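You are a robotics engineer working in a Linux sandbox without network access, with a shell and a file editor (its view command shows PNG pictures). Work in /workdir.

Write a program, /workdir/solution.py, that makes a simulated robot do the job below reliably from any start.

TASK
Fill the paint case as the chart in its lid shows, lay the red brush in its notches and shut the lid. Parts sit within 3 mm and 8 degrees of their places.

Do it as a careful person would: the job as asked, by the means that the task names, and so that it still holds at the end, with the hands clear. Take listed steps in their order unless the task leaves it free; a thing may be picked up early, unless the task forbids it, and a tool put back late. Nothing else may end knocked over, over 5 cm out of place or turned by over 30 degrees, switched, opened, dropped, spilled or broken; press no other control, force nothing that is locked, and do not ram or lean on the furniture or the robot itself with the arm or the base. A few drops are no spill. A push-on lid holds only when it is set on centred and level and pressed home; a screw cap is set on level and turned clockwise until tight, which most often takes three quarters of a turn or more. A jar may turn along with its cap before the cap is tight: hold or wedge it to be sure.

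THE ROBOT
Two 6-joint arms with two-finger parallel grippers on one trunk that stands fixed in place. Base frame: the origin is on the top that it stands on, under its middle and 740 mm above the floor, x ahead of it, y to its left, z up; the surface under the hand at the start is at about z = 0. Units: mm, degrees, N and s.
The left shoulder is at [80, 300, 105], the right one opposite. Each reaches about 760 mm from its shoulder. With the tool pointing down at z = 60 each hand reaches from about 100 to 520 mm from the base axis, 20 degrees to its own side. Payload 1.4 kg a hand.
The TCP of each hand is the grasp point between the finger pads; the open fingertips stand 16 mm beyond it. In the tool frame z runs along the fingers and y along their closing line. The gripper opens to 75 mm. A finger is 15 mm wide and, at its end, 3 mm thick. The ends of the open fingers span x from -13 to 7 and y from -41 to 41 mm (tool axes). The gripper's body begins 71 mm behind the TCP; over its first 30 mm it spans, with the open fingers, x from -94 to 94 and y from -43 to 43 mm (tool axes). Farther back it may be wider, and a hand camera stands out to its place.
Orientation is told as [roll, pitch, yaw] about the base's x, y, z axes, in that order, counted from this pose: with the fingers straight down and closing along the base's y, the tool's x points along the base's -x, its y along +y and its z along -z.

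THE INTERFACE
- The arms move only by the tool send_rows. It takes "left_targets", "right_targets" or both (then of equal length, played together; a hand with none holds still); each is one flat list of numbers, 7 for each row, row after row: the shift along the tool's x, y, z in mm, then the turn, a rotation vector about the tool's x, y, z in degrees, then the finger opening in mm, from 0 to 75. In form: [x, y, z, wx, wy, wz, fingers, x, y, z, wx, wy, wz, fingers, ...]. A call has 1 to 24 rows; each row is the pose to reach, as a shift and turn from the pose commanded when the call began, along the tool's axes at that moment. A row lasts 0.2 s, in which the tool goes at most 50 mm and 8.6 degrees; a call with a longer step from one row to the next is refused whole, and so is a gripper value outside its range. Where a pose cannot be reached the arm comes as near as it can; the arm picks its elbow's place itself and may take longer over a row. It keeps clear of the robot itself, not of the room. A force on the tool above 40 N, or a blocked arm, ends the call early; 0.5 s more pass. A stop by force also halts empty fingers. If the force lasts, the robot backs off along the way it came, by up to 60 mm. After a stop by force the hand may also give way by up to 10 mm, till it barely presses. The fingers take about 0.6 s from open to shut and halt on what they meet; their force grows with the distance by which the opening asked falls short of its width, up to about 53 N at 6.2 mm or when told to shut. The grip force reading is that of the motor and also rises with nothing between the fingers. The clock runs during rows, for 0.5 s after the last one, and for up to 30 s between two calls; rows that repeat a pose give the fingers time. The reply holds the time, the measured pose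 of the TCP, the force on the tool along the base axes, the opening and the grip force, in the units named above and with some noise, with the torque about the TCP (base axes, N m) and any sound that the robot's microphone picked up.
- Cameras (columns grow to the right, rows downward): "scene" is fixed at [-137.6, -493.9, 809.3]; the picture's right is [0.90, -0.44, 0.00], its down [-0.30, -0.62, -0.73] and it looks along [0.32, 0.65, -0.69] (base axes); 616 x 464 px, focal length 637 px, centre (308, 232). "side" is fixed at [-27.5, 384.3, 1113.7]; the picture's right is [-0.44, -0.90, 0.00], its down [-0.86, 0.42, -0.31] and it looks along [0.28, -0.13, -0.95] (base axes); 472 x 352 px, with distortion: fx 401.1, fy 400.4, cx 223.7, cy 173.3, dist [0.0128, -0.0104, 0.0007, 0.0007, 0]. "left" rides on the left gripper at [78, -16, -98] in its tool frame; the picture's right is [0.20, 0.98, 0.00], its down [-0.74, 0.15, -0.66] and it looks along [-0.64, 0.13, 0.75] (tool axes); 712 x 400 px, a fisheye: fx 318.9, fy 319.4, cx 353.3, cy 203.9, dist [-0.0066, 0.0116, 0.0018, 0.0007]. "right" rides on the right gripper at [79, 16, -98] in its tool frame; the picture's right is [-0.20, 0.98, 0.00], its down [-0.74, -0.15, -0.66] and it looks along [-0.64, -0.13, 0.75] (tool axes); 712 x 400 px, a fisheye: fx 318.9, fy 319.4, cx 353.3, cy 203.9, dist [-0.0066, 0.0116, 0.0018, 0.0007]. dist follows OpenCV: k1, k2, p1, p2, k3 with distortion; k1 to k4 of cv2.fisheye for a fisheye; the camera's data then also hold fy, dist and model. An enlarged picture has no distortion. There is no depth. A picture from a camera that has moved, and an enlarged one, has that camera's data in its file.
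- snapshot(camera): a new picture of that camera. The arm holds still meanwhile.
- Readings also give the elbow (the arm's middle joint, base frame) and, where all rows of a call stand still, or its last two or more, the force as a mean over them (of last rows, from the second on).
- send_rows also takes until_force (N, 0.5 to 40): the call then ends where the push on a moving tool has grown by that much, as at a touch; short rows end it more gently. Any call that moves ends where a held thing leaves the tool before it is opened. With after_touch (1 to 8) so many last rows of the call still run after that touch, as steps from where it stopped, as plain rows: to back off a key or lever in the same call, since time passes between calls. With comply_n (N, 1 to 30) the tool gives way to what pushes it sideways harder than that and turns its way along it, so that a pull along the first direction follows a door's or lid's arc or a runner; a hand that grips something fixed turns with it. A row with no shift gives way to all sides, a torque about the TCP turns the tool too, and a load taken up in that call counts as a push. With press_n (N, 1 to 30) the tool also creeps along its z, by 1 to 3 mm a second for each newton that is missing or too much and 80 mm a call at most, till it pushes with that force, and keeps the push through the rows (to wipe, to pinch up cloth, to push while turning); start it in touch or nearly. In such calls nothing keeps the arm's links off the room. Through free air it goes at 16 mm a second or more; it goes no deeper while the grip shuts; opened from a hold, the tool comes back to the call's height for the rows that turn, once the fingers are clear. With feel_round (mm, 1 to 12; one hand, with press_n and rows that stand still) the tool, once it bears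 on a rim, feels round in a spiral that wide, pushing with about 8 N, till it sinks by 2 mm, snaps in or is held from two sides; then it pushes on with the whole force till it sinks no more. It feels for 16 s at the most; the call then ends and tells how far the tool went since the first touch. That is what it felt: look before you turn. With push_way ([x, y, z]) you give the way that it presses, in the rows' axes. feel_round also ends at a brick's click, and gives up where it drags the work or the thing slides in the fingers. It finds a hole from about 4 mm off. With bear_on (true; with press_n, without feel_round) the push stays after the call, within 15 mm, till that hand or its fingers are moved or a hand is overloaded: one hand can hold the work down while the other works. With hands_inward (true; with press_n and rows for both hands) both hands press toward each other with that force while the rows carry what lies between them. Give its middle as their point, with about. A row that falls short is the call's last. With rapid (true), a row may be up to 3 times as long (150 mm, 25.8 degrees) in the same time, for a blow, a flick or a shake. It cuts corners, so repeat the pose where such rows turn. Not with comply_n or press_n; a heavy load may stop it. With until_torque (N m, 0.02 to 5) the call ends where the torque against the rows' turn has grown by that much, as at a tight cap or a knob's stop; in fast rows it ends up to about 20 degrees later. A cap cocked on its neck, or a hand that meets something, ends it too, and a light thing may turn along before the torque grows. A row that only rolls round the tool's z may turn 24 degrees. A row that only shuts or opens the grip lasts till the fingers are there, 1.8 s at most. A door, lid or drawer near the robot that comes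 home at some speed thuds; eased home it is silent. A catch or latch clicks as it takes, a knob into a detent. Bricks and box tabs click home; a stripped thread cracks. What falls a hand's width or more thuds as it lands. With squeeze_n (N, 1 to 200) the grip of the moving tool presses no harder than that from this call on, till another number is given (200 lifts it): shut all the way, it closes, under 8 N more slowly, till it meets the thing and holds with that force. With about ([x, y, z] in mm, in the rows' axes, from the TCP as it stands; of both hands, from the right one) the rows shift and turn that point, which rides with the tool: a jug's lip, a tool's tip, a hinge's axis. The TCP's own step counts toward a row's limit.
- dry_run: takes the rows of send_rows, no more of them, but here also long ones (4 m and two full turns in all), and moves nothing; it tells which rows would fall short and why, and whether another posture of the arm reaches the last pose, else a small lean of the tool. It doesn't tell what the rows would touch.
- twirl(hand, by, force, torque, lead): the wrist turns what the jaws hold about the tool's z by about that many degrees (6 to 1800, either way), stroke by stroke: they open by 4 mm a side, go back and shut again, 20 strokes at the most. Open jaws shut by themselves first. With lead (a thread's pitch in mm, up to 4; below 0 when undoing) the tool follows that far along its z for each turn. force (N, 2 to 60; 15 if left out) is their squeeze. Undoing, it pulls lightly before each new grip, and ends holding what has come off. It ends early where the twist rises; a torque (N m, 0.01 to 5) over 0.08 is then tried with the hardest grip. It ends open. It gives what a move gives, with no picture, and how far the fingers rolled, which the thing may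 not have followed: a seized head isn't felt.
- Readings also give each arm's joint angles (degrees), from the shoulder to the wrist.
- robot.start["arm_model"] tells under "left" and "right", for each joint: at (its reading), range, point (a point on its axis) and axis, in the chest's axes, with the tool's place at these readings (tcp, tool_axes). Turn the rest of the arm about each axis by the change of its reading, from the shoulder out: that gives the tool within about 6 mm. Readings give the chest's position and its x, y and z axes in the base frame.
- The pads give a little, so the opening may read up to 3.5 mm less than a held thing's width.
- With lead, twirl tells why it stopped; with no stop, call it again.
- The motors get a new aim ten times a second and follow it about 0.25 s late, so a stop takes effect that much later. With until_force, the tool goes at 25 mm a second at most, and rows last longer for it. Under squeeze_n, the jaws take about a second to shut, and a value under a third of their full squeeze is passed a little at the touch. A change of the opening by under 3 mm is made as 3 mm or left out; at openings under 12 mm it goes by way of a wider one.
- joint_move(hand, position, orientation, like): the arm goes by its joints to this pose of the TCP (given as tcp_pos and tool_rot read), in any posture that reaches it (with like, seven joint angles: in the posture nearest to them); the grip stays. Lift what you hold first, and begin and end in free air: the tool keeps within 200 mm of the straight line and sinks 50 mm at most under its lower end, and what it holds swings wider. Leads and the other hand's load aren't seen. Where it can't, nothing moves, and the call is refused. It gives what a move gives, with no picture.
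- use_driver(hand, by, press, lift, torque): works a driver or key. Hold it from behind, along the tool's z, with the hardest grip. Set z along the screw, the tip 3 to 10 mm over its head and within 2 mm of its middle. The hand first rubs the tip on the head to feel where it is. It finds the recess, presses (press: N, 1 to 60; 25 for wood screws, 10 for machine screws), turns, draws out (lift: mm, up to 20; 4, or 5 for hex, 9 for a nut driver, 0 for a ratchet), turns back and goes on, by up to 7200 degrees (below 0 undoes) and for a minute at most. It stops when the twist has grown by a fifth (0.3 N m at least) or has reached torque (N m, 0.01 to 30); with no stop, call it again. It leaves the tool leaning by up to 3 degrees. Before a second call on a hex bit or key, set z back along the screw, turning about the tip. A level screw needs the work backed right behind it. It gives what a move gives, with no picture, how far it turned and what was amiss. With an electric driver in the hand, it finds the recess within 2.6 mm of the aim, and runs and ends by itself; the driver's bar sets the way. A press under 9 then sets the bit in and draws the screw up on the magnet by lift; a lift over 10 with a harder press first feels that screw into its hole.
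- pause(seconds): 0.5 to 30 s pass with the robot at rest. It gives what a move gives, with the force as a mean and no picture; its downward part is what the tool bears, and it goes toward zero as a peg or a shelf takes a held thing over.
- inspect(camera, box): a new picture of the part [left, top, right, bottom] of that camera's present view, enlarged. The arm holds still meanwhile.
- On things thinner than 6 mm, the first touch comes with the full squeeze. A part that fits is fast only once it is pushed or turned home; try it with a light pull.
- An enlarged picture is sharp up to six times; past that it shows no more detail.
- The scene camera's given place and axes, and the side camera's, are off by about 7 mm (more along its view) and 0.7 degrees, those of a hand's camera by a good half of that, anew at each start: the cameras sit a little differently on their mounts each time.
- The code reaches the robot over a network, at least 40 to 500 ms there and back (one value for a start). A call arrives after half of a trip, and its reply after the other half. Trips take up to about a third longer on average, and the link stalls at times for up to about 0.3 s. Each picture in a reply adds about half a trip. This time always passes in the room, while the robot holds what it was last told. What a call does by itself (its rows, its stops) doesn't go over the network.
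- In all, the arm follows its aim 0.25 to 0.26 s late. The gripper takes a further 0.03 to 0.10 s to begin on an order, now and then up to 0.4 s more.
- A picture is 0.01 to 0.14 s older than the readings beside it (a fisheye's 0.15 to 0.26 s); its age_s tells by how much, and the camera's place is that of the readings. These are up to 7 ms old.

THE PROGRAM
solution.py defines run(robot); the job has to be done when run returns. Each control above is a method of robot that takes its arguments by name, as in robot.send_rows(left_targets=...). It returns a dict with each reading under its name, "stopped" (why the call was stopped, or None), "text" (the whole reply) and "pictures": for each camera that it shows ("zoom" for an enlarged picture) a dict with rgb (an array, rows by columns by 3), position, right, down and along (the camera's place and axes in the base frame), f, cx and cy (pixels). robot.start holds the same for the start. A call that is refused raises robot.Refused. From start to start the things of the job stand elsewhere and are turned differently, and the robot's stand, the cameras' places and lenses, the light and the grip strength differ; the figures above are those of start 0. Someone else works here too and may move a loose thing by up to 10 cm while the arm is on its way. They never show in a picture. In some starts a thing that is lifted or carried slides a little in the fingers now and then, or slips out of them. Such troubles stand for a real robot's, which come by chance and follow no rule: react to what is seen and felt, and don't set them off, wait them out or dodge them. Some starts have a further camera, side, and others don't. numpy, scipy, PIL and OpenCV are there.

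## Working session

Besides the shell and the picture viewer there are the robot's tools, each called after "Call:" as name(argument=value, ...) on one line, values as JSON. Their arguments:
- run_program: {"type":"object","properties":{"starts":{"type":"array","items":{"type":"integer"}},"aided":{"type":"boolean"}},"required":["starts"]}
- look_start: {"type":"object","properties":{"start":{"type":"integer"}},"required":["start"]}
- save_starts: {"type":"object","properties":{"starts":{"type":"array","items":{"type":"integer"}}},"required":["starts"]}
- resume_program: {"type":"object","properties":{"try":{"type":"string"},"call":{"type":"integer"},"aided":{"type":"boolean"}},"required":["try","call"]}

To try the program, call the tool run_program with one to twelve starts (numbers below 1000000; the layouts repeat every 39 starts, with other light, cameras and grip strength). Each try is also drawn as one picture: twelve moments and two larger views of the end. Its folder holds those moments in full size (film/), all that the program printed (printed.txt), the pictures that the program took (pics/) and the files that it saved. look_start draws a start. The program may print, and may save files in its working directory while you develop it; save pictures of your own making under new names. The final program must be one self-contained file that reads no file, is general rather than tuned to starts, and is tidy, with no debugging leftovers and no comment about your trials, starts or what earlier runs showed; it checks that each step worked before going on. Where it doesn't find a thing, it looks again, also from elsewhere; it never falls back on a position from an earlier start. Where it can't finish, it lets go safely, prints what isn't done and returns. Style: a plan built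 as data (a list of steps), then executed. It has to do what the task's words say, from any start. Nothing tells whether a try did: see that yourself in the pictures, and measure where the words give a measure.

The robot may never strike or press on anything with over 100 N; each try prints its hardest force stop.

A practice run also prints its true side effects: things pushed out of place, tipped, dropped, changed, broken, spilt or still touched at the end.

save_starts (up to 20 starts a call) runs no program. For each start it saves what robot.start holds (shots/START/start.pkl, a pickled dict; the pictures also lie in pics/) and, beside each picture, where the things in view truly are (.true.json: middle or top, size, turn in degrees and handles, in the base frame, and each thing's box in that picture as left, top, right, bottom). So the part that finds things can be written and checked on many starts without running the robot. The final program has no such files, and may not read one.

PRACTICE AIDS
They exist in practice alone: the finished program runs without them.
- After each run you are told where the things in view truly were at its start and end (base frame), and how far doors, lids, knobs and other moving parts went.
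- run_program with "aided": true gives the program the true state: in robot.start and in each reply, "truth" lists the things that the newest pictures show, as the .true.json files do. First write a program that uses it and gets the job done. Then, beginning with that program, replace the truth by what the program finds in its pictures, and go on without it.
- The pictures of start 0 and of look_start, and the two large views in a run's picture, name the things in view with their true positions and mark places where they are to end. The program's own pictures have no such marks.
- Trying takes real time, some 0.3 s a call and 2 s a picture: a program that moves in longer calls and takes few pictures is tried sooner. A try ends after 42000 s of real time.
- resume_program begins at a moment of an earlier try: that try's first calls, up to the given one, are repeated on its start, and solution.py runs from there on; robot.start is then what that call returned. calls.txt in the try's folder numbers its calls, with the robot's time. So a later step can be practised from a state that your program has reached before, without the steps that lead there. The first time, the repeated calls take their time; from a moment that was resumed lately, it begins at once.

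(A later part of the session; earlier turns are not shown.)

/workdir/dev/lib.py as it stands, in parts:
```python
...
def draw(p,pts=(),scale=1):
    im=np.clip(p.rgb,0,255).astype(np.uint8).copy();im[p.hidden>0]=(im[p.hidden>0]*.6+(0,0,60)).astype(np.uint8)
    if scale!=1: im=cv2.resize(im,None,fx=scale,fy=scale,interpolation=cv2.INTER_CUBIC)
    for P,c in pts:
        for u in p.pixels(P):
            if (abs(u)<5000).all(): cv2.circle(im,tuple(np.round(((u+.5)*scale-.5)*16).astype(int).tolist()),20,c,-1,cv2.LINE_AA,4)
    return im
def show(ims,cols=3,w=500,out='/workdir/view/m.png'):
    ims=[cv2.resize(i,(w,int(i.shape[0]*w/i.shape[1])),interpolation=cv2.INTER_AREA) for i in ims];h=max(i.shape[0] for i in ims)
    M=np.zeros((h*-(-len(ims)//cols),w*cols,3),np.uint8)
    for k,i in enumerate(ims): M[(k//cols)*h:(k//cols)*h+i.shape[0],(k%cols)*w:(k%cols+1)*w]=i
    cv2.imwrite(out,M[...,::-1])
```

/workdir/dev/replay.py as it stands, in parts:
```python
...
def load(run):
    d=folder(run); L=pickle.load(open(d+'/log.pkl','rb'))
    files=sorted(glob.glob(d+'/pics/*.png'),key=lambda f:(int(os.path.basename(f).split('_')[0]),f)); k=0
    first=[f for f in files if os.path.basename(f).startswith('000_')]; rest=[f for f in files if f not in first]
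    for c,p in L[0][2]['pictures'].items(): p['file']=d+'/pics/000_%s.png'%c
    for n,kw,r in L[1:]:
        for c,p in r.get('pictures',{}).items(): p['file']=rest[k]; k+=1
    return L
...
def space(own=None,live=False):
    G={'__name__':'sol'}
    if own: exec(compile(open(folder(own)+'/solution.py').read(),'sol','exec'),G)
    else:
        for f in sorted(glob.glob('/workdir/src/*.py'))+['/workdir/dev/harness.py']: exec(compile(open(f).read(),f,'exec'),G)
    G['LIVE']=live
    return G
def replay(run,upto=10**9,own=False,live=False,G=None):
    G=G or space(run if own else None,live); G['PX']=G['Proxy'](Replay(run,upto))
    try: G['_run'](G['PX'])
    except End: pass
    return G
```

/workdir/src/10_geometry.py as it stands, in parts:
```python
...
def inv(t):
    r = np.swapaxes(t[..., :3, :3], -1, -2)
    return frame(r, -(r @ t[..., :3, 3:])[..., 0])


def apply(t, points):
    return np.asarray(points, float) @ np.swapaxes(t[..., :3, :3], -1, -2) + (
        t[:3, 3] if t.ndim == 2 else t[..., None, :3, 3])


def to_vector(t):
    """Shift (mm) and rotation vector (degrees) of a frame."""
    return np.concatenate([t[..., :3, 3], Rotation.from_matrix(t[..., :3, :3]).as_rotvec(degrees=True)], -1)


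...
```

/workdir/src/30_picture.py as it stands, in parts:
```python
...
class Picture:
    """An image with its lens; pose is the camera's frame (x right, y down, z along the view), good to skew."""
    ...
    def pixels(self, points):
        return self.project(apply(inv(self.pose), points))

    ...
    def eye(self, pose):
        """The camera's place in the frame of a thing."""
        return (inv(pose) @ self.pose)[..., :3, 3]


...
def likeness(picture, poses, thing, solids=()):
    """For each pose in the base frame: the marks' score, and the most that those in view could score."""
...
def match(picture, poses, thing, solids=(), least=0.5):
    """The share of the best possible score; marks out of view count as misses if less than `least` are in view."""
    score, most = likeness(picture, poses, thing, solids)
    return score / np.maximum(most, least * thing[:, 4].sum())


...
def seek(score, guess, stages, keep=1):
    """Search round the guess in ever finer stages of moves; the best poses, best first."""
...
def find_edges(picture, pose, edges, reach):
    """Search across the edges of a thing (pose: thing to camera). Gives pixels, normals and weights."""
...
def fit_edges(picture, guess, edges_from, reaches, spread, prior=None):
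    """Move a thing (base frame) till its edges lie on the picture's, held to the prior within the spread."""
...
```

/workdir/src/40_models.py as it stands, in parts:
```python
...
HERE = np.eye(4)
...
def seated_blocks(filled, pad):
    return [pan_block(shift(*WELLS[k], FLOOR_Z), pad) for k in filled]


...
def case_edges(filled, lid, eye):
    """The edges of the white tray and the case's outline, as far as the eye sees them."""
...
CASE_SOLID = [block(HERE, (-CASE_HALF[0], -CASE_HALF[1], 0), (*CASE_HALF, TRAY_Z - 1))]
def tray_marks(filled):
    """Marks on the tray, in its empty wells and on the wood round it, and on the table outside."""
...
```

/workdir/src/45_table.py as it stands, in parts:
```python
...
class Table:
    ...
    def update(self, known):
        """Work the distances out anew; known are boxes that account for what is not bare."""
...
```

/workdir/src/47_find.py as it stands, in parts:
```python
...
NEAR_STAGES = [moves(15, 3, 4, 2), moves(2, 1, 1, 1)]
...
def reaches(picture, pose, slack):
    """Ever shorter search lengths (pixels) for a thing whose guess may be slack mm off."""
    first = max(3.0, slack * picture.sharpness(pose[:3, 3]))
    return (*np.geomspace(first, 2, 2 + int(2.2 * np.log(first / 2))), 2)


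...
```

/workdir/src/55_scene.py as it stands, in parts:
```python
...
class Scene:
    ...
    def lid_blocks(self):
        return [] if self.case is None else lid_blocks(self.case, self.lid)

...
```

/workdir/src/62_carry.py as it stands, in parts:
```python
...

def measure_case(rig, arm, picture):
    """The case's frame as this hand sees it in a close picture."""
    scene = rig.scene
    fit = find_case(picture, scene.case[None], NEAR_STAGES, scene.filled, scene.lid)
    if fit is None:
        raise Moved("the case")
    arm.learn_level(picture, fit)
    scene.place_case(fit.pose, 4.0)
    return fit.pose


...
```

```bash
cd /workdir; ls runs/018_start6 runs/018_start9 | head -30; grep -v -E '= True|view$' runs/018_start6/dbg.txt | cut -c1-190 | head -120
```

```text
runs/018_start6:
calls.txt
dbg.txt
film
film.png
log.pkl
pics
printed.txt
solution.py

runs/018_start9:
calls.txt
dbg.txt
film
film.png
log.pkl
pics
printed.txt
solution.py
[0 p0 t0] attempt raise the hands
[0 p0 t0]  pic fixed case None pans 1 as 0 chart 0 brush - 
[0 p0 t0]  pic fixed case None pans 1 as 0 chart 0 brush - 
[0 p0 t0]  pic left case None pans 4 as 0 chart 0 brush - [0. 0. 0. 0. 0. 0.]
[0 p0 t0]  pic right case None pans 6 as 0 chart 0 brush (2, 1) [0. 0. 0. 0. 0. 0.]
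[2 p0 t9]  scan_fixed
[3 p1 t9]   pic fixed case None pans 6 as 0 chart 0 brush (2, 1) 
[4 p2 t9]   pic fixed case ('0.86', (4, 0)) pans 9 as 3 chart 4 brush (2, 1) 
[5 p3 t9]   pic fixed case None pans 10 as 3 chart 4 brush (2, 1) 
[6 p4 t9]   pic fixed case None pans 10 as 3 chart 4 brush (2, 1) 
[7 p5 t9]   pic fixed case ('0.98', (4, 0)) pans 10 as 7 chart 8 brush (2, 1) 
[8 p6 t9]   pic fixed case ('0.94', (5, 0)) pans 10 as 10 chart 12 brush (2, 1) 
[9 p7 t9]   pic fixed case None pans 11 as 11 chart 12 brush (2, 1) 
[10 p8 t9]   pic fixed case None pans 11 as 11 chart 12 brush (2, 1) 
[11 p9 t9]   pic fixed case ('0.85', (5, 0)) pans 12 as 12 chart 12 brush (2, 1) 
[12 p10 t9]   pic fixed case None pans 12 as 12 chart 12 brush (2, 1) 
[12 p10 t9] attempt see how much room there is
[12 p10 t9]  look_round [  +17] 5
[12 p10 t9]   view 8
[14 p11 t22]    pic left case None pans 12 as 12 chart 12 brush (2, 1) [0. 0. 0. 0. 0. 0.]
[14 p11 t22]   view 8
[16 p12 t26]    pic right case None pans 12 as 12 chart 12 brush (2, 1) [0. 0. 0. 0. 0. 0.]
[16 p12 t26]   view 8
[18 p13 t29]    pic left case None pans 12 as 12 chart 12 brush (2, 1) [0. 0. 0. 0. 0. 0.]
[18 p13 t29]   view 8
[20 p14 t32]    pic right case None pans 12 as 12 chart 12 brush (2, 1) [0. 0. 0. 0. 0. 0.]
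[20 p14 t32]   view 8 = False
[20 p14 t32] attempt fill well 1 of the back row
[20 p14 t32]  pick pan(183 -158 0 y-5 t0) Move(22.7 right w36 (-5 -0 24 y180 t20) ->(381 100 6 y87 t0))
[20 p14 t32]   travel left (225 395 130 y-150 t10) 
[21 p14 t37]   travel right (178 -158 84 y175 t20) 52.0 
[23 p15 t40]   pic right case ('0.78', (3, 1)) pans 12 as 12 chart 12 brush (2, 1) [ 0.   0.1  0.4 -1.1 -1.2  0.2]
[24 p16 t40]   colour [0.92 0.65 0.03] [0.79 0.56 0.01] 3.2447089297321656
[26 p17 t44]   colour [0.86 0.61 0.02] [0.92 0.65 0.03] 3.8967211772455164
[26 p17 t44]   close [-0.2 -0.2 -0.2  0.1  0.5  0. ] [ 0.   0.2  0.5 -1.5 -1.6  0.2]
[29 p17 t50]  seat_pan right 0
[29 p17 t50]   travel right (382 96 60 y-93 t20) True
[31 p18 t54]    pic right case ('0.91', (4, -1)) pans 12 as 12 chart 12 brush (2, 1) [ 0.  -0.2  0.7 -0.6 -1.9  1.9]
[33 p19 t58]   pic right case ('0.99', (2, 0)) pans 12 as 12 chart 12 brush (2, 1) [ 0.  -0.1  0.6 -0.8 -1.9  1.6]
[34 p20 t58]   gaps [ 2.7 -5.9] h 23.9 pan [-2.4 -6.5 24.4  0.4  1.5  0.6] held [ 3.8  0.  24.3] 
[36 p21 t64]   gaps [1.2 2.1] h 3.3 pan [-0.7  1.4  5.4  3.4  4.8  0.4] held [ 4.4  0.1 23.5] 
[38 p22 t67]   gaps [3.2 3. ] h 3.3 pan [-2.5  2.4  6.   4.6  6.  -0. ] held [ 4.3  0.1 23.7] 
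[42 p23 t72]   gaps [0.  0.3] h -2.5 pan [ 0.7 -0.3  0.5  5.1  6.5 -0.1] held [ 4.3  0.1 23.7] sunk
[44 p24 t77]   gaps [-0.   0.2] h -3.4 pan [ 0.6 -0.3 -3.2  0.6  0.4 -0.3] held [ 4.3  0.1 23.7] sunk
[44 p24 t77]   let_go right 48.0 
[46 p24 t82]   confirm_seat right pan(389 96 7 y-94 t1) 0
[47 p25 t82]    lodged [-0.  -0.1 -0.5 -0.1 -1.1 -0.7]
[47 p25 t82] attempt fill well 2 of the back row
[47 p25 t82]  pick pan(188 -282 0 y32 t0) Move(17.1 right w24 (0 7 24 y90 t30) ->(387 62 6 y86 t0))
[47 p25 t82]   travel right (184 -277 84 y122 t30) 40.0 
[49 p26 t88]   pic right case None pans 11 as 11 chart 12 brush (2, 1) [ 0.   0.   0.6 -0.7 -2.   1.8]
[51 p27 t91]   colour [0.73 0.33 0.11] [0.94 0.41 0.1 ] 3.719860420501803
[51 p27 t91]   close [ 1.   3.1  0.2 -0.3  0.4 -0.4] [ 0.  -0.   0.6 -0.7 -2.   1.9]
[52 p27 t92]   !! Setback the right arm fell short of its aim
[52 p27 t92]  steady left 
[52 p27 t92]  steady right
[54 p28 t93]   pic right case None pans 11 as 11 chart 12 brush (2, 1) [ 0.  -0.   0.6 -0.7 -2.   1.9]
[54 p28 t93]  pick pan(184 -287 0 y32 t0) Move(16.8 right w24 (0 5 24 y90 t20) ->(387 62 6 y86 t0))
[54 p28 t93]   travel right (181 -283 84 y122 t20) 40.0 
[56 p29 t97]   pic right case None pans 11 as 11 chart 12 brush (2, 1) [ 0.  -0.   0.6 -0.7 -2.   1.9]
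[58 p30 t100]   colour [0.8  0.37 0.13] [0.73 0.33 0.11] 3.6976395853495694
[58 p30 t100]   close [ 1.1  1.4 -0.2  0.1  0.6  0.1] [ 0.  -0.   0.6 -0.8 -2.   2.1]
[59 p30 t101]   !! Setback the right arm fell short of its aim
[59 p30 t101]  steady left 
[59 p30 t101]  steady right
[61 p31 t103]   pic right case None pans 11 as 11 chart 12 brush (2, 1) [ 0.  -0.   0.6 -0.8 -2.   2.1]
[61 p31 t103]  pick pan(181 -284 0 y31 t0) Move(16.6 right w24 (0 7 24 y90 t30) ->(387 62 6 y86 t0))
[61 p31 t103]   travel right (178 -278 84 y121 t30) 40.0 
[63 p32 t106]   pic right case None pans 11 as 11 chart 12 brush (2, 1) [ 0.  -0.   0.6 -0.8 -2.   2.1]
[64 p32 t109]   !! Setback the right arm fell short of its aim
[64 p32 t109]  steady left 
[64 p32 t109]  steady right 
[64 p32 t109]  pick pan(185 -288 0 y32 t0) Move(16.9 right w24 (0 5 24 y90 t20) ->(387 62 6 y86 t0))
[64 p32 t109]   travel right (182 -284 84 y122 t20) 40.0 
[66 p33 t110]   pic right case None pans 11 as 11 chart 12 brush (2, 1) [ 0.  -0.   0.6 -0.8 -2.   2.1]
[68 p34 t114]   colour [0.72 0.33 0.12] [0.73 0.33 0.11] 3.932406000612459
[68 p34 t114]   close [ 0.4  0.7 -0.2 -0.1  0.5  0. ] [ 0.  -0.   0.6 -0.9 -2.   2.1]
[71 p34 t119]   !! Setback the fingers did not close on the pan
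[71 p34 t119]  steady left 
[71 p34 t119]  steady right
[73 p35 t121]   pic right case None pans 11 as 11 chart 12 brush (2, 1) [ 0.  -0.   0.6 -0.9 -2.   2.1]
[73 p35 t121]  pick pan(182 -285 0 y31 t0) Move(17.2 right w24 (0 7 24 y90 t30) ->(387 62 6 y86 t0))
[73 p35 t121]   travel right (179 -279 84 y121 t30) 40.0 
[75 p36 t124]   pic right case None pans 11 as 11 chart 12 brush (2, 1) [ 0.  -0.   0.6 -0.9 -2.   2.1]
[77 p37 t128]   colour [0.72 0.33 0.11] [0.73 0.33 0.11] 3.760486685056182
[77 p37 t128]   close [ 0.1  1.8  0.2 -0.4  0.1 -0. ] [ 0.  -0.   0.6 -0.9 -1.9  2.1]
[78 p37 t129]   !! Setback the right arm fell short of its aim
[78 p37 t129]  steady left 
[78 p37 t129]  steady right
[80 p38 t130]   pic right case None pans 11 as 11 chart 12 brush (2, 1) [ 0.  -0.   0.6 -0.9 -1.9  2.1]
[80 p38 t130]  pick pan(185 -286 0 y32 t0) Move(17.2 right w24 (0 7 24 y90 t30) ->(387 62 6 y86 t0))
[80 p38 t130]   travel right (181 -280 84 y122 t30) 40.0 
[82 p39 t133]   pic right case None pans 11 as 11 chart 12 brush (2, 1) [ 0.  -0.   0.6 -0.9 -1.9  2.1]
[84 p40 t136]   colour [0.69 0.31 0.1 ] [0.73 0.33 0.11] 3.712132728979448
[84 p40 t136]   close [ 0.3  3.8  0.3 -0.1  0.1 -0.2] [ 0.  -0.   0.6 -0.9 -1.9  2.1]
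[85 p40 t137]   !! Setback the right arm fell short of its aim
[85 p40 t137]  steady left 
[85 p40 t137]  steady right 
[85 p40 t137]  pick pan(185 -286 0 y32 t0) Move(17.2 right w24 (0 7 24 y90 t30) ->(387 62 6 y86 t0))
[85 p40 t137]   travel right (181 -280 84 y122 t30) 40.0 
[87 p41 t138]   pic right case None pans 12 as 11 chart 12 brush (2, 1) [ 0.  -0.   0.6 -0.9 -1.9  2.1]
[89 p42 t141]   colour [0.71 0.32 0.1 ] [0.72 0.33 0.11] 3.7025076529281247
[89 p42 t141]   close [ 0.9  4.6  0.1 -0.1  0.2 -0.2] [ 0.  -0.   0.6 -0.9 -1.8  2.2]
[90 p42 t142]   !! Setback the right arm fell short of its aim
[90 p42 t142]  steady left 
[90 p42 t142]  steady right 
[90 p42 t142]  = False
[90 p42 t142] attempt draw the hands back
[90 p42 t142]  travel right (225 -395 130 y150 t10) 
```

```bash
cd /workdir; sed -n 50,56p runs/018_start6/calls.txt | cut -c1-300; cat dev/replay.py; python - <<'EOF'
import pickle,numpy as np
np.set_printoptions(precision=1,suppress=True,linewidth=200)
L=pickle.load(open('/workdir/runs/018_start6/log.pkl','rb'))
for k in (48,50,52,53,58,59,64,69,70):
    n,kw,r=L[k]; print(k,n,r.get('right_tcp_pos'),r.get('right_tool_rot'),r.get('right_joint angles'),r.get('right_ft_force'),r.get('stopped'))
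print(L[52][2].keys())
print(L[0][2]['arm_model']['right'])
EOF
```

```text
50 91.5 s send_rows
51 91.6 s inspect
52 92.6 s send_rows
53 93.8 s send_rows
54 93.9 s snapshot
55 97.2 s send_rows
56 97.3 s snapshot
"""replay(run, upto) -> namespace with RIG after replaying logged replies; own=True uses the run's own solution.py"""
import sys,glob,pickle,os,time,cv2,numpy as np
class End(BaseException): pass
def folder(run): return sorted(glob.glob('/workdir/runs/%03d_*'%int(run)))[0]
def load(run):
    d=folder(run); L=pickle.load(open(d+'/log.pkl','rb'))
    files=sorted(glob.glob(d+'/pics/*.png'),key=lambda f:(int(os.path.basename(f).split('_')[0]),f)); k=0
    first=[f for f in files if os.path.basename(f).startswith('000_')]; rest=[f for f in files if f not in first]
    for c,p in L[0][2]['pictures'].items(): p['file']=d+'/pics/000_%s.png'%c
    for n,kw,r in L[1:]:
        for c,p in r.get('pictures',{}).items(): p['file']=rest[k]; k+=1
    return L
def full(r):
    r=dict(r); r['pictures']={c:dict(p,rgb=cv2.imread(p['file'])[...,::-1].copy()) for c,p in r.get('pictures',{}).items()}; r.setdefault('text',''); return r
class Replay:
    class Refused(Exception): pass
    def __init__(s,run,upto=10**9): s.L=load(run); s.k=0; s.upto=upto; s.start=full(s.L[0][2])
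    def __getattr__(s,name):
        def call(**kw):
            s.k+=1
            if s.k>s.upto or s.k>=len(s.L): raise End()
            if s.L[s.k][0]!=name: print('DIVERGED at',s.k,name,s.L[s.k][0]); raise End()
            return full(s.L[s.k][2])
        return call
def space(own=None,live=False):
    G={'__name__':'sol'}
    if own: exec(compile(open(folder(own)+'/solution.py').read(),'sol','exec'),G)
    else:
        for f in sorted(glob.glob('/workdir/src/*.py'))+['/workdir/dev/harness.py']: exec(compile(open(f).read(),f,'exec'),G)
    G['LIVE']=live
    return G
def replay(run,upto=10**9,own=False,live=False,G=None):
    G=G or space(run if own else None,live); G['PX']=G['Proxy'](Replay(run,upto))
    try: G['_run'](G['PX'])
    except End: pass
    return G
48 send_rows [181.0, -271.6, 85.8] [-0.7, -27.8, -56.4] [31.4, -35.6, 0.0, 137.6, 77.7, 117.8, 87.9] [2.0, -0.4, 2.2] None
50 send_rows [176.9, -273.5, 60.4] [-0.4, -27.5, -56.5] [31.2, -37.2, 0.0, 143.9, 72.5, 117.5, 87.6] [1.9, 0.6, 2.8] None
52 send_rows [176.2, -273.1, 59.3] [-0.4, -27.5, -56.2] [31.6, -37.2, 0.0, 144.2, 72.4, 117.5, 87.7] [1.8, 0.8, 2.5] None
53 send_rows [177.5, -273.3, 71.1] [-0.3, -27.3, -56.5] [30.8, -37.3, 0.0, 141.5, 74.7, 117.3, 87.1] [-0.5, 1.4, -0.3] None
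58 inspect None None None None None
59 send_rows [175.2, -271.4, 51.7] [0.5, -16.9, -56.9] [16.6, -38.2, 0.0, 145.5, 67.3, 106.1, 72.7] [-0.4, -0.1, 2.8] None
64 send_rows [173.0, -274.0, 71.0] [-0.7, -27.5, -57.1] [32.0, -37.5, 0.0, 141.6, 76.2, 117.5, 89.3] [-0.4, -0.2, -1.2] None
69 send_rows [176.2, -272.4, 40.4] [-0.2, -17.7, -56.0] [17.4, -37.2, 0.0, 147.7, 64.5, 107.0, 72.7] [0.6, -1.4, 1.1] None
70 send_rows [176.8, -273.3, 39.4] [-0.3, -17.6, -56.4] [16.8, -37.0, 0.0, 147.8, 64.2, 107.0, 72.6] [0.1, -0.1, -1.0] None
dict_keys(['stopped', 'clock', 'left_tcp_pos', 'left_tool_rot', 'left_ft_force', 'left_wrist_torque', 'left_width', 'left_grip_force', 'left_joint angles', 'left_elbow', 'right_tcp_pos', 'right_tool_rot', 'right_ft_force', 'right_wrist_torque', 'right_width', 'right_grip_force', 'right_joint angles', 'right_elbow', 'right hand out of reach, approached as far as the arm can', "right joints allow a turn about the tool's z of", 'chest position', 'chest axes', 'head pan, tilt', 'truth', 'pictures'])
{'at': [0.24, 24.81, 0.0, 72.83, 82.2, 89.79, 0.48], 'range': [[-148.0, 173.0], [-88.0, 118.0], [0.0, 0.0], [2.0, 175.0], [-88.0, 88.0], [2.0, 178.0], [-118.0, 118.0]], 'point': [[60.0, -300.0, -40.9], [80.0, -299.9, 0.0], [80.0, -299.9, 0.0], [190.8, -299.4, 239.7], [441.6, -298.4, 266.6], [481.3, -298.2, 192.7], [441.9, -298.3, 157.3]], 'axis': [[0.0, 0.0, 1.0], [-0.0042, 1.0, 0.0], [0.0, 0.0, 0.0], [-0.0042, 1.0, 0.0], [-0.0042, 1.0, 0.0], [-1.0, -0.0042, -0.0028], [0.0028, 0.0037, -1.0]], 'slides': [False, False, False, False, False, False, False], 'tcp': [398.3, -297.6, 26.1], 'tool_axes': [[-1.0, 0.0042, -0.0028], [0.0042, 1.0, 0.0037], [0.0028, 0.0037, -1.0]]}
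```

```bash
cd /workdir; grep -v -E '= True|view$| pic fixed|steady' runs/018_start9/dbg.txt | cut -c1-170 | head -150
```

```text
[0 p0 t0] attempt raise the hands
[0 p0 t0]  pic left case None pans 5 as 0 chart 0 brush - [0. 0. 0. 0. 0. 0.]
[0 p0 t0]  pic right case ('0.85', (2, 1)) pans 5 as 5 chart 10 brush (9, 2) [ 0.  -0.2 -0.2 -1.6 -0.  -0. ]
[2 p0 t11]  scan_fixed
[14 p12 t11] attempt find the pans and the brush
[16 p13 t28]   pic right case ('0.87', (9, -1)) pans 11 as 11 chart 12 brush (9, 2) [ 0.  -0.2 -0.2 -1.8  0.1  1.3]
[19 p14 t37]   pic right case None pans 11 as 11 chart 12 brush (9, 2) [ 0.  -0.2 -0.2 -1.8  0.1  1.3]
[21 p15 t41]   pic right case ('0.76', (7, -1)) pans 11 as 11 chart 12 brush (9, 2) [ 0.  -0.2 -0.1 -1.6 -0.1  1.8]
[23 p16 t47]   pic left case None pans 11 as 11 chart 12 brush (9, 2) [0. 0. 0. 0. 0. 0.]
[25 p17 t53]   pic right case None pans 11 as 11 chart 12 brush (9, 2) [ 0.  -0.2 -0.1 -1.6 -0.1  1.8]
[27 p18 t57]   pic right case None pans 11 as 11 chart 12 brush (9, 2) [ 0.  -0.2 -0.1 -1.6 -0.1  1.8]
[29 p19 t62]   pic right case None pans 11 as 11 chart 12 brush (9, 2) [ 0.  -0.2 -0.1 -1.6 -0.1  1.8]
[32 p20 t72]   pic right case None pans 11 as 11 chart 12 brush (9, 2) [ 0.  -0.2 -0.1 -1.6 -0.1  1.8]
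[34 p21 t75]   pic right case None pans 11 as 11 chart 12 brush (9, 2) [ 0.  -0.2 -0.1 -1.6 -0.1  1.8]
[36 p22 t81]   pic right case ('0.82', (8, -1)) pans 11 as 11 chart 12 brush (9, 2) [ 0.  -0.3  0.2 -1.5 -0.1  1.8]
[36 p22 t81] attempt see how much room there is
[36 p22 t81]  look_round [  +16] 5
[36 p22 t81]   view 8
[38 p23 t88]    pic right case None pans 11 as 11 chart 12 brush (9, 2) [ 0.  -0.3  0.2 -1.5 -0.1  1.8]
[38 p23 t88]   view 8
[40 p24 t93]    pic right case None pans 11 as 11 chart 12 brush (9, 2) [ 0.  -0.3  0.2 -1.5 -0.1  1.8]
[40 p24 t93]   view 8 = False
[40 p24 t93] attempt fetch out pans from behind the lid
[40 p24 t93]  best_hold [pan(526 -125 0 y155 t0)] = Fork(left -104 1   30.0) (5s cpu)
[40 p24 t93]  take_lid Fork(left -104 1   30.0)
[40 p24 t93]   travel right (225 -395 130 y150 t10) 
[41 p24 t101]   travel left (497 -3 182 y82 t29) 75.0 True 
[43 p25 t105]   pic left case ('0.79', (5, 0)) pans 11 as 11 chart 12 brush (9, 2) [ 0.   0.1 -0.  -0.8  0.4  0.2]
[46 p25 t110]   turn_lid Fork(left -104 1   30.0) 95.0 
[49 p25 t116]   lid width 18.8
[49 p25 t116]   turn_lid Fork(left -104 1   30.0) 30.0 
[55 p26 t128]   pic right case None pans 11 as 11 chart 12 brush (9, 2) [ 0.  -0.3  0.2 -1.5 -0.1  1.8]
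[55 p26 t128]  pick pan(517 -126 0 y153 t0) Move(23.2 right w36 (5 -0 24 y-0 t20) ->(132 -169 0 y-164 t0))
[55 p26 t128]   travel right (512 -123 84 y153 t20) 52.0
[57 p27 t131]    pic right case None pans 11 as 11 chart 12 brush (9, 2) [ 0.  -0.3  0.2 -1.5 -0.1  1.8]
[59 p28 t134]   pic right case None pans 11 as 11 chart 12 brush (9, 2) [ 0.  -0.3  0.2 -1.5 -0.1  1.8]
[61 p29 t138]   colour [0.56 0.56 0.57] [0.46 0.46 0.48] 3.969860915327223
[61 p29 t138]   close [-4.1  0.8  0.2  0.1 -0.7 -1.9] [ 0.  -0.1  0.  -1.6 -0.2  2.1]
[64 p29 t143]  set_down right (132 -169 0 y-164 t0)
[64 p29 t143]   travel right (127 -170 58 y-164 t20)  (6s cpu)
[72 p30 t166]   let_go right 51.0 
[75 p31 t169]   pic right case None pans 11 as 11 chart 12 brush (9, 2) [ 0.  -0.1  0.  -1.6 -0.2  2.1]
[77 p32 t173]   pic right case None pans 11 as 11 chart 12 brush (9, 2) [ 0.  -0.1  0.  -1.6 -0.2  2.1]
[77 p32 t173]  travel right (225 -395 130 y150 t10)  (4s cpu)
[78 p32 t183]  leave_lid_open Fork(left -104 1   30.0)
[78 p32 t183]   turn_lid Fork(left -104 1   30.0) 112.0 
[85 p33 t196]   pic left case ('0.80', (3, -1)) pans 11 as 11 chart 12 brush (9, 2) [ 0.   0.1 -0.  -0.8  0.4  0.2]
[85 p33 t196] attempt fill well 1 of the back row
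[85 p33 t196]  pick pan(562 -313 0 y-1 t0) Move(20.8 right w36 (-5 -0 24 y180 t20) ->(410 -21 6 y88 t0))
[85 p33 t196]   travel left (247 333 130 y-170 t10) 
[86 p33 t201]   travel right (557 -313 84 y179 t20) 52.0
[88 p34 t203]    pic right case None pans 11 as 11 chart 12 brush (9, 2) [ 0.  -0.1  0.  -1.6 -0.2  2.1]
[90 p35 t206]   pic right case None pans 11 as 11 chart 12 brush (9, 2) [ 0.  -0.1  0.  -1.6 -0.2  2.1]
[92 p36 t208]   colour [0.84 0.6  0.01] [0.99 0.69 0.06] 3.9210522646474546
[92 p36 t208]   close [ 1.8  1.1 -0.6 -0.1  1.   0.4] [ 0.  -0.1 -0.  -1.9 -0.1  2.2]
[95 p36 t214]  seat_pan right 0
[95 p36 t214]   travel right (411 -25 60 y-92 t20) True
[98 p37 t221]    pic right case ('0.98', (7, -1)) pans 11 as 11 chart 12 brush (9, 2) [ 0.  -0.2  0.1 -1.9 -0.3  2. ]
[100 p38 t225]   pic right case ('0.95', (7, -1)) pans 11 as 11 chart 12 brush (9, 2) [ 0.  -0.1  0.  -2.1 -0.3  1.9]
[101 p39 t225]   gaps [-1.7 -0.6] h 25.4 pan [ 2.2 -1.1 25.8  0.6  0.8 -0. ] held [ 3.   0.4 23. ] 
[103 p40 t231]   gaps [2.9 0.2] h 3.9 pan [-2.4 -0.4  6.1  3.7  4.8  0.2] held [ 3.3  0.1 22.7] 
[105 p41 t234]   gaps [2.5 3. ] h 3.9 pan [-1.9  2.4  6.6  4.4  6.1  0.2] held [ 3.3  0.2 22.7] 
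[109 p42 t238]   gaps [2.  2.9] h -1.5 pan [-1.3  2.3  1.7  5.3  7.1  0.2] held [ 3.3  0.2 22.7] sunk
[111 p43 t241]   gaps [-1.   0.4] h -1.8 pan [ 1.6 -0.3  1.3  5.5  7.   0.2] held [ 3.3  0.2 22.7] sunk
[113 p44 t243]   gaps [-1.4  0.1] h 10.0 pan [ 2.  -0.5 13.1  5.3  6.8  0.2] held [ 3.4  0.1 22.6] 
[115 p45 t245]   gaps [2.  0.3] h 4.0 pan [-1.3 -0.3  6.5  4.3  5.5 -0.4] held [ 3.4  0.1 22.5] 
[117 p46 t248]   gaps [3.1 3.1] h 4.8 pan [-2.3  2.6  7.5  4.7  5.8 -0.4] held [ 3.3  0.2 22.7] 
[121 p47 t253]   gaps [2.  2.8] h -1.5 pan [-1.2  2.2  1.7  5.7  6.8 -0.3] held [ 3.3  0.2 22.7] sunk
[123 p48 t255]   gaps [-0.6  0.4] h -2.6 pan [ 1.3 -0.2  0.6  5.7  6.8 -0.2] held [ 3.3  0.2 22.7] sunk
[125 p49 t260]   gaps [-0.8  0.2] h -4.4 pan [ 1.3 -0.3 -4.   0.4  1.5 -0.1] held [ 3.3  0.2 22.7] sunk
[125 p49 t260]   let_go right 48.0 
[127 p49 t263]   confirm_seat right pan(413 -21 6 y-92 t1) 0
[128 p50 t263]    lodged [-0.1 -0.3 -0.6 -0.1 -1.  -0.1]
[128 p50 t263] attempt fill well 2 of the back row
[128 p50 t263]  pick pan(350 -510 0 y95 t0) Move(22.6 right w36 (3 -0 24 y-0 t10) ->(413 -55 6 y-91 t0))
[128 p50 t263]   travel right (350 -507 84 y95 t10) 52.0 
[131 p51 t273]   pic right case None pans 11 as 11 chart 12 brush (9, 2) [ 0.  -0.   0.1 -2.1 -0.6  1.6]
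[133 p52 t275]   colour [1.03 0.47 0.18] [0.96 0.43 0.13] 3.9107923627628325
[133 p52 t275]   close [ 0.2 -1.3 -0.8  1.6 -0.6 -0.6] [ 0.  -0.  -0.1 -2.2 -0.6  1.8]
[136 p52 t281]  seat_pan right 1
[136 p52 t281]   travel right (413 -57 59 y-91 t10) True
[139 p53 t290]    pic right case ('0.95', (9, -1)) pans 11 as 11 chart 12 brush (9, 2) [ 0.  -0.  -0.1 -2.2 -0.5  1.7]
[141 p54 t293]   pic right case ('0.90', (8, 0)) pans 11 as 11 chart 12 brush (9, 2) [ 0.  -0.  -0.1 -2.2 -0.5  1.7]
[142 p55 t293]   gaps [-0.3 -0.5] h 24.3 pan [ 0.8 -1.  24.3 -0.7  0.9  0.1] held [ 2.4  0.2 22.7] 
[144 p56 t301]   gaps [ 4.  -0.5] h 4.4 pan [-3.5 -1.1  6.7  3.6  5.7  0.3] held [ 2.4  0.3 23. ] 
[146 p57 t303]   gaps [2.6 3.7] h 4.7 pan [-2.   3.1  7.4  4.6  5.8  0. ] held [ 2.4  0.3 22.9] 
[150 p58 t308]   gaps [1.9 3.3] h -2.1 pan [-1.2  2.6  1.2  5.9  6.8  0. ] held [ 2.4  0.3 22.9] sunk
[152 p59 t310]   gaps [-0.2  0.3] h -2.4 pan [ 0.9 -0.4  0.9  6.   6.9  0.1] held [ 2.4  0.3 22.9] sunk
[154 p60 t315]   gaps [-0.3  0.1] h -4.8 pan [ 0.7 -0.5 -4.5  0.2  1.   0.2] held [ 2.4  0.3 22.9] sunk
[154 p60 t315]   let_go right 48.0 
[156 p60 t319]   confirm_seat right pan(413 -55 6 y-91 t1) 1
[157 p61 t319]    lodged [ 0.6 -0.3 -0.7  0.1 -1.7 -0.1]
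[157 p61 t319] attempt fill well 3 of the back row
[157 p61 t319]  pick pan(103 14 0 y72 t0) Move(21.2 left w36 (7 -0 24 y-0 t30) ->(412 -90 6 y89 t0))
[157 p61 t319]   travel right (225 -395 130 y150 t10) 
[158 p61 t325]   travel left (105 20 84 y72 t30) 52.0 
[160 p62 t329]   pic left case ('0.76', (8, 1)) pans 10 as 10 chart 12 brush (9, 2) [ 0.  -0.3  0.7 -1.   1.  -0.9]
[161 p63 t329]   colour [0.73 0.23 0.22] [0.67 0.13 0.12] 3.29176331942318
[163 p64 t334]   colour [0.77 0.38 0.36] [0.7  0.17 0.16] 4.018261410593922
[163 p64 t334]   close [-0.1  1.   0.1  0.1  0.3  0.2] [ 0.  -0.5  1.2 -1.2  1.  -0.7]
[166 p64 t339]  seat_pan left 2
[166 p64 t339]   travel left (412 -84 60 y88 t30) True
[168 p65 t342]    pic left case ('0.84', (4, 0)) pans 10 as 10 chart 12 brush (9, 2) [ 0.  -0.4  1.1 -1.3  1.  -0.5]
[170 p66 t345]   pic left case ('0.86', (2, 0)) pans 10 as 10 chart 12 brush (9, 2) [ 0.  -0.4  1.1 -1.3  0.9 -0.4]
[171 p67 t345]   gaps [-2.6  6.8] h 26.6 pan [-2.7  6.  26.5 -0.1  0.2 -1.2] held [ 8.7  0.  21.4] 
[173 p68 t350]     load fits 7 0.83/121
[173 p68 t350]   !! Moved the case was not where it had been
[175 p69 t352]   pic left case ('0.87', (1, 0)) pans 10 as 10 chart 12 brush (9, 2) [ 0.  -0.4  1.2 -1.3  0.9 -0.3]
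[175 p69 t352]  seat_pan left 2
[175 p69 t352]   travel left (406 -86 60 y89 t30) True 
[177 p70 t355]   pic left case ('0.88', (1, 0)) pans 10 as 10 chart 12 brush (9, 2) [ 0.  -0.4  1.2 -1.4  0.9 -0.1]
[178 p71 t355]   gaps [-0.2  0.9] h 26.6 pan [-0.7  0.4 26.6  0.1  0.3 -0. ] held [ 8.5 -0.  21.7] 
[180 p72 t359]     load fits 7 0.85/120
[180 p72 t359]   !! Moved the case was not where it had been
[182 p73 t362]   pic left case ('0.86', (1, 0)) pans 10 as 10 chart 12 brush (9, 2) [ 0.  -0.4  1.2 -1.3  0.8 -0. ]
[182 p73 t362]  seat_pan left 2
[182 p73 t362]   travel left (406 -88 59 y89 t31) True 
[184 p74 t365]   pic left case ('0.86', (1, 0)) pans 10 as 10 chart 12 brush (9, 2) [ 0.  -0.5  1.2 -1.3  0.8 -0. ]
[185 p75 t365]   gaps [1.4 0.7] h 26.6 pan [ 0.9  0.3 26.7 -0.  -0.5  0.1] held [ 8.8 -0.  21.2] 
[187 p76 t369]   !! Moved the case was not where it had been
[189 p77 t371]   pic left case ('0.87', (1, 0)) pans 10 as 10 chart 12 brush (9, 2) [ 0.  -0.4  1.2 -1.2  0.8  0.1]
[189 p77 t371]  seat_pan left 2
[189 p77 t371]   travel left (406 -85 60 y89 t30) True 
[191 p78 t374]   pic left case ('0.87', (1, 0)) pans 11 as 10 chart 12 brush (9, 2) [ 0.  -0.5  1.2 -1.2  0.8  0.1]
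[192 p79 t374]   gaps [-0.8  0.6] h 27.4 pan [-1.1  0.  27.4 -0.3 -0.6 -0.5] held [ 8.8 -0.1 21.1] 
[194 p80 t379]   !! Moved the case was not where it had been
[196 p81 t381]   pic left case ('0.87', (1, 0)) pans 11 as 10 chart 12 brush (9, 2) [ 0.  -0.5  1.2 -1.2  0.8  0.1]
[196 p81 t381]  seat_pan left 2
[196 p81 t381]   travel left (406 -85 60 y89 t30) True 
[198 p82 t383]   pic left case ('0.87', (1, 0)) pans 11 as 10 chart 12 brush (9, 2) [ 0.  -0.5  1.2 -1.2  0.7  0.1]
[199 p83 t383]   gaps [-0.4  1.2] h 26.8 pan [-1.   0.7 26.8  0.1  0.1  0.2] held [ 8.5  0.  21.7] 
[201 p84 t388]     load fits 6 0.83/120
[201 p84 t388]   !! Moved the case was not where it had been
[203 p85 t391]   pic left case ('0.86', (1, 0)) pans 11 as 10 chart 12 brush (9, 2) [ 0.  -0.5  1.2 -1.2  0.8  0.1]
[203 p85 t391]  seat_pan left 2
[203 p85 t391]   travel left (405 -86 60 y89 t30) True 
[205 p86 t394]   pic left case ('0.86', (1, 0)) pans 11 as 10 chart 12 brush (9, 2) [ 0.  -0.5  1.2 -1.2  0.7  0.1]
[206 p87 t394]   gaps [-0.1  0.3] h 26.3 pan [-0.6 -0.2 26.3 -0.1 -0.2  0.1] held [ 8.2 -0.1 22.1] 
[208 p88 t398]   !! Moved the case was not where it had been
[210 p89 t401]   pic left case ('0.87', (1, 0)) pans 11 as 10 chart 12 brush (9, 2) [ 0.  -0.5  1.2 -1.1  0.7  0.2]
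[210 p89 t401]  seat_pan left 2
[210 p89 t401]   travel left (405 -88 58 y89 t31) True 
[212 p90 t404]   pic left case ('0.90', (1, -1)) pans 11 as 10 chart 12 brush (9, 2) [ 0.  -0.5  1.2 -1.2  0.7  0.2]
[213 p91 t404]   gaps [2.5 1. ] h 26.2 pan [ 2.1  0.5 26.3  0.1 -0.5 -0.2] held [ 8.8 -0.1 21.2] 
[215 p92 t408]     load fits 8 0.84/107
[215 p92 t408]   !! Moved the case was not where it had been
[217 p93 t410]   pic left case ('0.87', (3, 0)) pans 11 as 10 chart 12 brush (9, 2) [ 0.  -0.5  1.3 -1.2  0.7  0.3]
[217 p93 t410]  = False
[217 p93 t410] attempt draw the hands back
[217 p93 t410]  put_aside left
```

```bash
cd /workdir; python - <<'EOF'
import pickle,numpy as np
L=pickle.load(open('/workdir/runs/018_start6/log.pkl','rb'))
for k in (50,52,59,64,69):
    r=L[k][2]; print(k,{a:b for a,b in r.items() if 'reach' in a or 'allow' in a})
EOF
sed -i 's#def folder(run): return sorted(glob.glob(./workdir/runs/%03d_\*.%int(run)))\[0\]#def folder(run):\n    r,_,s=str(run).partition("_"); return sorted(glob.glob("/workdir/runs/%03d_%s"%(int(r),"start"+s if s else "*")))[0]#' dev/replay.py; grep -n -A1 'def folder' dev/replay.py; cat dev/pm.py dev/lib.py; python dev/pm.py 18_9 3 520 170 171 173
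```

```text
50 {'right hand out of reach, approached as far as the arm can': "row 3 (row 3: the arm would meet the robot's body; short by 13.0 mm and 0.0 degrees)", "right joints allow a turn about the tool's z of": [0.0, -60.0]}
52 {'right hand out of reach, approached as far as the arm can': "row 1 (row 1: the arm would meet the robot's body; short by 12.0 mm and 0.0 degrees)", "right joints allow a turn about the tool's z of": [0.0, -60.0]}
59 {'right hand out of reach, approached as far as the arm can': "row 1 (row 1: the arm would meet the robot's body; short by 9.0 mm and 0.0 degrees)", "right joints allow a turn about the tool's z of": [0.0, -60.0]}
64 {'right hand out of reach, approached as far as the arm can': "row 2 (row 2: the arm would meet the robot's body; short by 11.0 mm and 0.0 degrees)", "right joints allow a turn about the tool's z of": [0.0, -60.0]}
69 {'right hand out of reach, approached as far as the arm can': "row 1 (row 1: the arm would meet the robot's body; short by 7.0 mm and 1.0 degrees)", "right joints allow a turn about the tool's z of": [0.0, -50.0]}
4:def folder(run):
5-    r,_,s=str(run).partition("_"); return sorted(glob.glob("/workdir/runs/%03d_%s"%(int(r),"start"+s if s else "*")))[0]
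"""pm.py RUN cols width call... : montage of the pictures of these log calls"""
import sys; sys.path.insert(0,'/workdir/dev')
from replay import *
L=load(sys.argv[1]); cols,w=int(sys.argv[2]),int(sys.argv[3]); ims=[]
for a in sys.argv[4:]:
    ks=range(int(a.split('-')[0]),int(a.split('-')[1])+1) if '-' in a else [int(a)]
    for k in ks:
        for c,p in L[k][2].get('pictures',{}).items():
            i=cv2.imread(p['file']); i=cv2.resize(i,(w,int(i.shape[0]*w/i.shape[1])),interpolation=cv2.INTER_AREA); cv2.putText(i,str(k),(4,18),0,.6,(0,0,255),2); ims.append(i)
h=max(i.shape[0] for i in ims); M=np.zeros((h*-(-len(ims)//cols),w*cols,3),np.uint8)
for k,i in enumerate(ims): M[(k//cols)*h:(k//cols)*h+i.shape[0],(k%cols)*w:(k%cols+1)*w]=i
cv2.imwrite('/workdir/view/m.png',M)
import sys,glob,pickle,time,json,os
sys.path.insert(0,'/workdir/dev')
dbg=lambda *a:None
for f in sorted(glob.glob('/workdir/src/*.py')): exec(compile(open(f).read(),f,'exec'))
np.set_printoptions(precision=2,suppress=True,linewidth=190)
def rpose(r,h):
    a=r[h+'_tool_rot'];return frame(rot(2,a[2])@rot(1,a[1])@rot(0,a[0])@TOOL_DOWN,r[h+'_tcp_pos'])
def loadlog(run): return pickle.load(open(glob.glob(f'/workdir/runs/{run}*')[0]+'/log.pkl','rb'))
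def hide_hand0(p,T,w,grow=20):
    C=inv(p.pose)@T
    for s in(1,-1):
        for a,b in zip(FINGER,FINGER[1:]):
            pts=np.array([(x,s*(w/2+y),z) for z,f,bk,t in(a,b) for x in(f,bk) for y in(0,t)]);p.hide(apply(C,pts),grow)
    p.hide(apply(C,grid((-96,15),(-60,60),(-55,-75))),grow)
def draw(p,pts=(),scale=1):
    im=np.clip(p.rgb,0,255).astype(np.uint8).copy();im[p.hidden>0]=(im[p.hidden>0]*.6+(0,0,60)).astype(np.uint8)
    if scale!=1: im=cv2.resize(im,None,fx=scale,fy=scale,interpolation=cv2.INTER_CUBIC)
    for P,c in pts:
        for u in p.pixels(P):
            if (abs(u)<5000).all(): cv2.circle(im,tuple(np.round(((u+.5)*scale-.5)*16).astype(int).tolist()),20,c,-1,cv2.LINE_AA,4)
    return im
def show(ims,cols=3,w=500,out='/workdir/view/m.png'):
    ims=[cv2.resize(i,(w,int(i.shape[0]*w/i.shape[1])),interpolation=cv2.INTER_AREA) for i in ims];h=max(i.shape[0] for i in ims)
    M=np.zeros((h*-(-len(ims)//cols),w*cols,3),np.uint8)
    for k,i in enumerate(ims): M[(k//cols)*h:(k//cols)*h+i.shape[0],(k%cols)*w:(k%cols+1)*w]=i
    cv2.imwrite(out,M[...,::-1])
```

View /workdir/view/m.png

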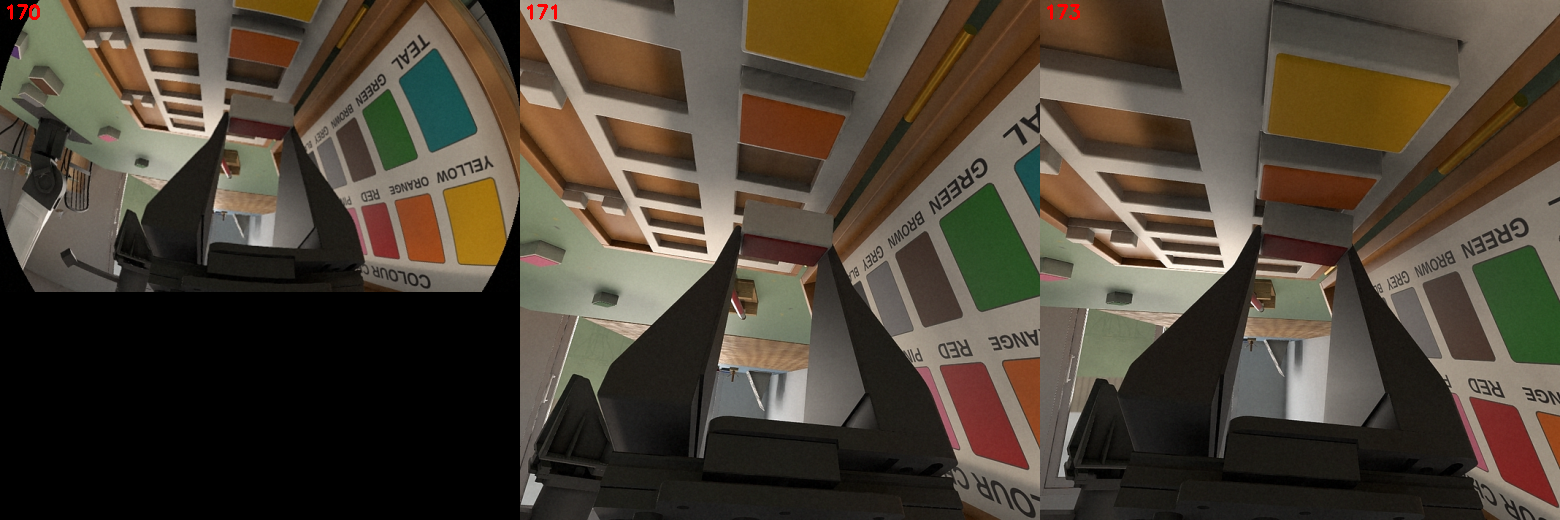

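```bash
cd /workdir; cat > dev/t1.py <<'EOF'
import sys; sys.path.insert(0,'/workdir/dev')
from replay import *
import lib
G=space()
keep=[]
f=G['measure_case']
def mc(rig,arm,picture):
    keep.append((G['PX']._r.k,picture,rig.scene.case.copy(),list(rig.scene.filled))); return f(rig,arm,picture)
G['measure_case']=mc
replay('18_9',181,G=G)
import pickle
out=[]
for k,p,case,filled in keep: out.append((k,{a:b for a,b in vars(p).items() if a!='kinds'},case,filled))
pickle.dump(out,open('/tmp/mc.pkl','wb'))
print([k for k,*_ in keep])
EOF
time python dev/t1.py
cat > dev/t2.py <<'EOF'
from lib import *
ims=[]
for k,v,case,filled in pickle.load(open('/tmp/mc.pkl','rb')):
    if k<170: continue
    p=Picture.__new__(Picture); p.__dict__.update(v)
    thing, solids = tray_marks(filled), CASE_SOLID + lid_blocks(HERE, 112)[:1]
    for pose in list(seek(lambda poses: likeness(p, poses, thing, solids)[0], case[None], NEAR_STAGES, 4))+[case]:
        fit = fit_edges(p, pose, lambda eye: case_edges(filled, 112, eye), reaches(p, pose, 5.0), [9] * 6)
        solids2 = CASE_SOLID + lid_blocks(HERE, 112) + seated_blocks(filled, 1.0)
        print(k,to_vector(inv(case)@pose)[[0,1,5]],to_vector(inv(case)@fit.pose),'%.2f %d'%(fit.share,fit.found),match(p, fit.pose[None], tray_marks(filled), solids2, 0.15))
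    E=case_edges(filled,112,p.eye(fit.pose))
    fo,no,w=find_edges(p,inv(p.pose)@fit.pose,E,2)
    ok=(w>.5)&(np.abs(((p.pixels(apply(fit.pose,E[:,:3]))-fo)*no).sum(1))<1.2)
    ims.append(draw(p,[(apply(fit.pose,E[ok,:3]),(0,255,0)),(apply(fit.pose,E[~ok&~np.isnan(w),:3]),(255,0,0))]))
show(ims[:2],2,712)
EOF
cd dev; python t2.py
```

```text
fill well 3 of the back row: the case was not where it had been
fill well 3 of the back row: the case was not where it had been
[101, 103, 105, 109, 111, 113, 115, 117, 121, 123, 125, 128, 142, 144, 146, 150, 152, 154, 157, 171, 173, 178, 180]
171 [-3.  2. -1.] [-0.11  0.33  0.05 -0.08  0.01  0.  ] 0.93 384 [0.66]
171 [-3. -1. -1.] [-0.11  0.33  0.05 -0.08  0.01  0.  ] 0.93 384 [0.66]
171 [ 4.04  1.07 -1.  ] [-0.11  0.33  0.05 -0.08  0.01  0.  ] 0.93 384 [0.66]
171 [ 4.93 -1.96 -1.  ] [-0.01  0.31  0.02 -0.09  0.04 -0.02] 0.93 382 [0.66]
171 [0. 0. 0.] [-0.11  0.33  0.05 -0.08  0.01  0.  ] 0.93 384 [0.66]
173 [0. 2. 0.] [ 0.94 -1.22  0.76 -0.08 -0.15  0.05] 0.74 293 [0.34]
173 [-2.  0.  1.] [ 0.94 -1.22  0.76 -0.08 -0.15  0.05] 0.74 293 [0.34]
173 [ 1. -1. -1.] [ 0.94 -1.22  0.76 -0.08 -0.15  0.05] 0.74 293 [0.34]
173 [ 6.97 -0.93 -1.  ] [ 1.94 -1.32  0.57 -0.03 -0.06 -0.02] 0.67 265 [0.35]
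173 [0. 0. 0.] [ 0.94 -1.22  0.76 -0.08 -0.15  0.05] 0.74 293 [0.34]
178 [-2.93  2.   -1.  ] [-0.21  0.18 -0.12  0.02 -0.06  0.09] 0.91 368 [0.64]
178 [-2.04 -1.03 -2.  ] [-0.21  0.18 -0.12  0.02 -0.06  0.09] 0.91 368 [0.64]
178 [-5.    0.07 -1.  ] [-0.21  0.18 -0.12  0.02 -0.06  0.09] 0.91 368 [0.64]
178 [ 4.04  1.07 -1.  ] [-0.21  0.18 -0.12  0.02 -0.06  0.09] 0.91 368 [0.64]
178 [0. 0. 0.] [-0.21  0.18 -0.12  0.02 -0.06  0.09] 0.91 368 [0.64]
180 [-1.  2.  0.] [ 0.31 -0.36  0.84 -0.04 -0.2   0.15] 0.75 298 [0.34]
180 [ 1.  0. -1.] [ 0.31 -0.36  0.84 -0.04 -0.2   0.15] 0.75 298 [0.34]
180 [-2. -1.  0.] [ 0.31 -0.36  0.84 -0.04 -0.2   0.15] 0.75 298 [0.34]
180 [ 8.  1. -1.] [ 1.49 -0.45  0.61  0.03 -0.1   0.08] 0.65 259 [0.35]
180 [0. 0. 0.] [ 0.31 -0.36  0.84 -0.04 -0.2   0.15] 0.75 298 [0.34]
real	1m59.033s
user	1m58.718s
sys	0m4.540s
```

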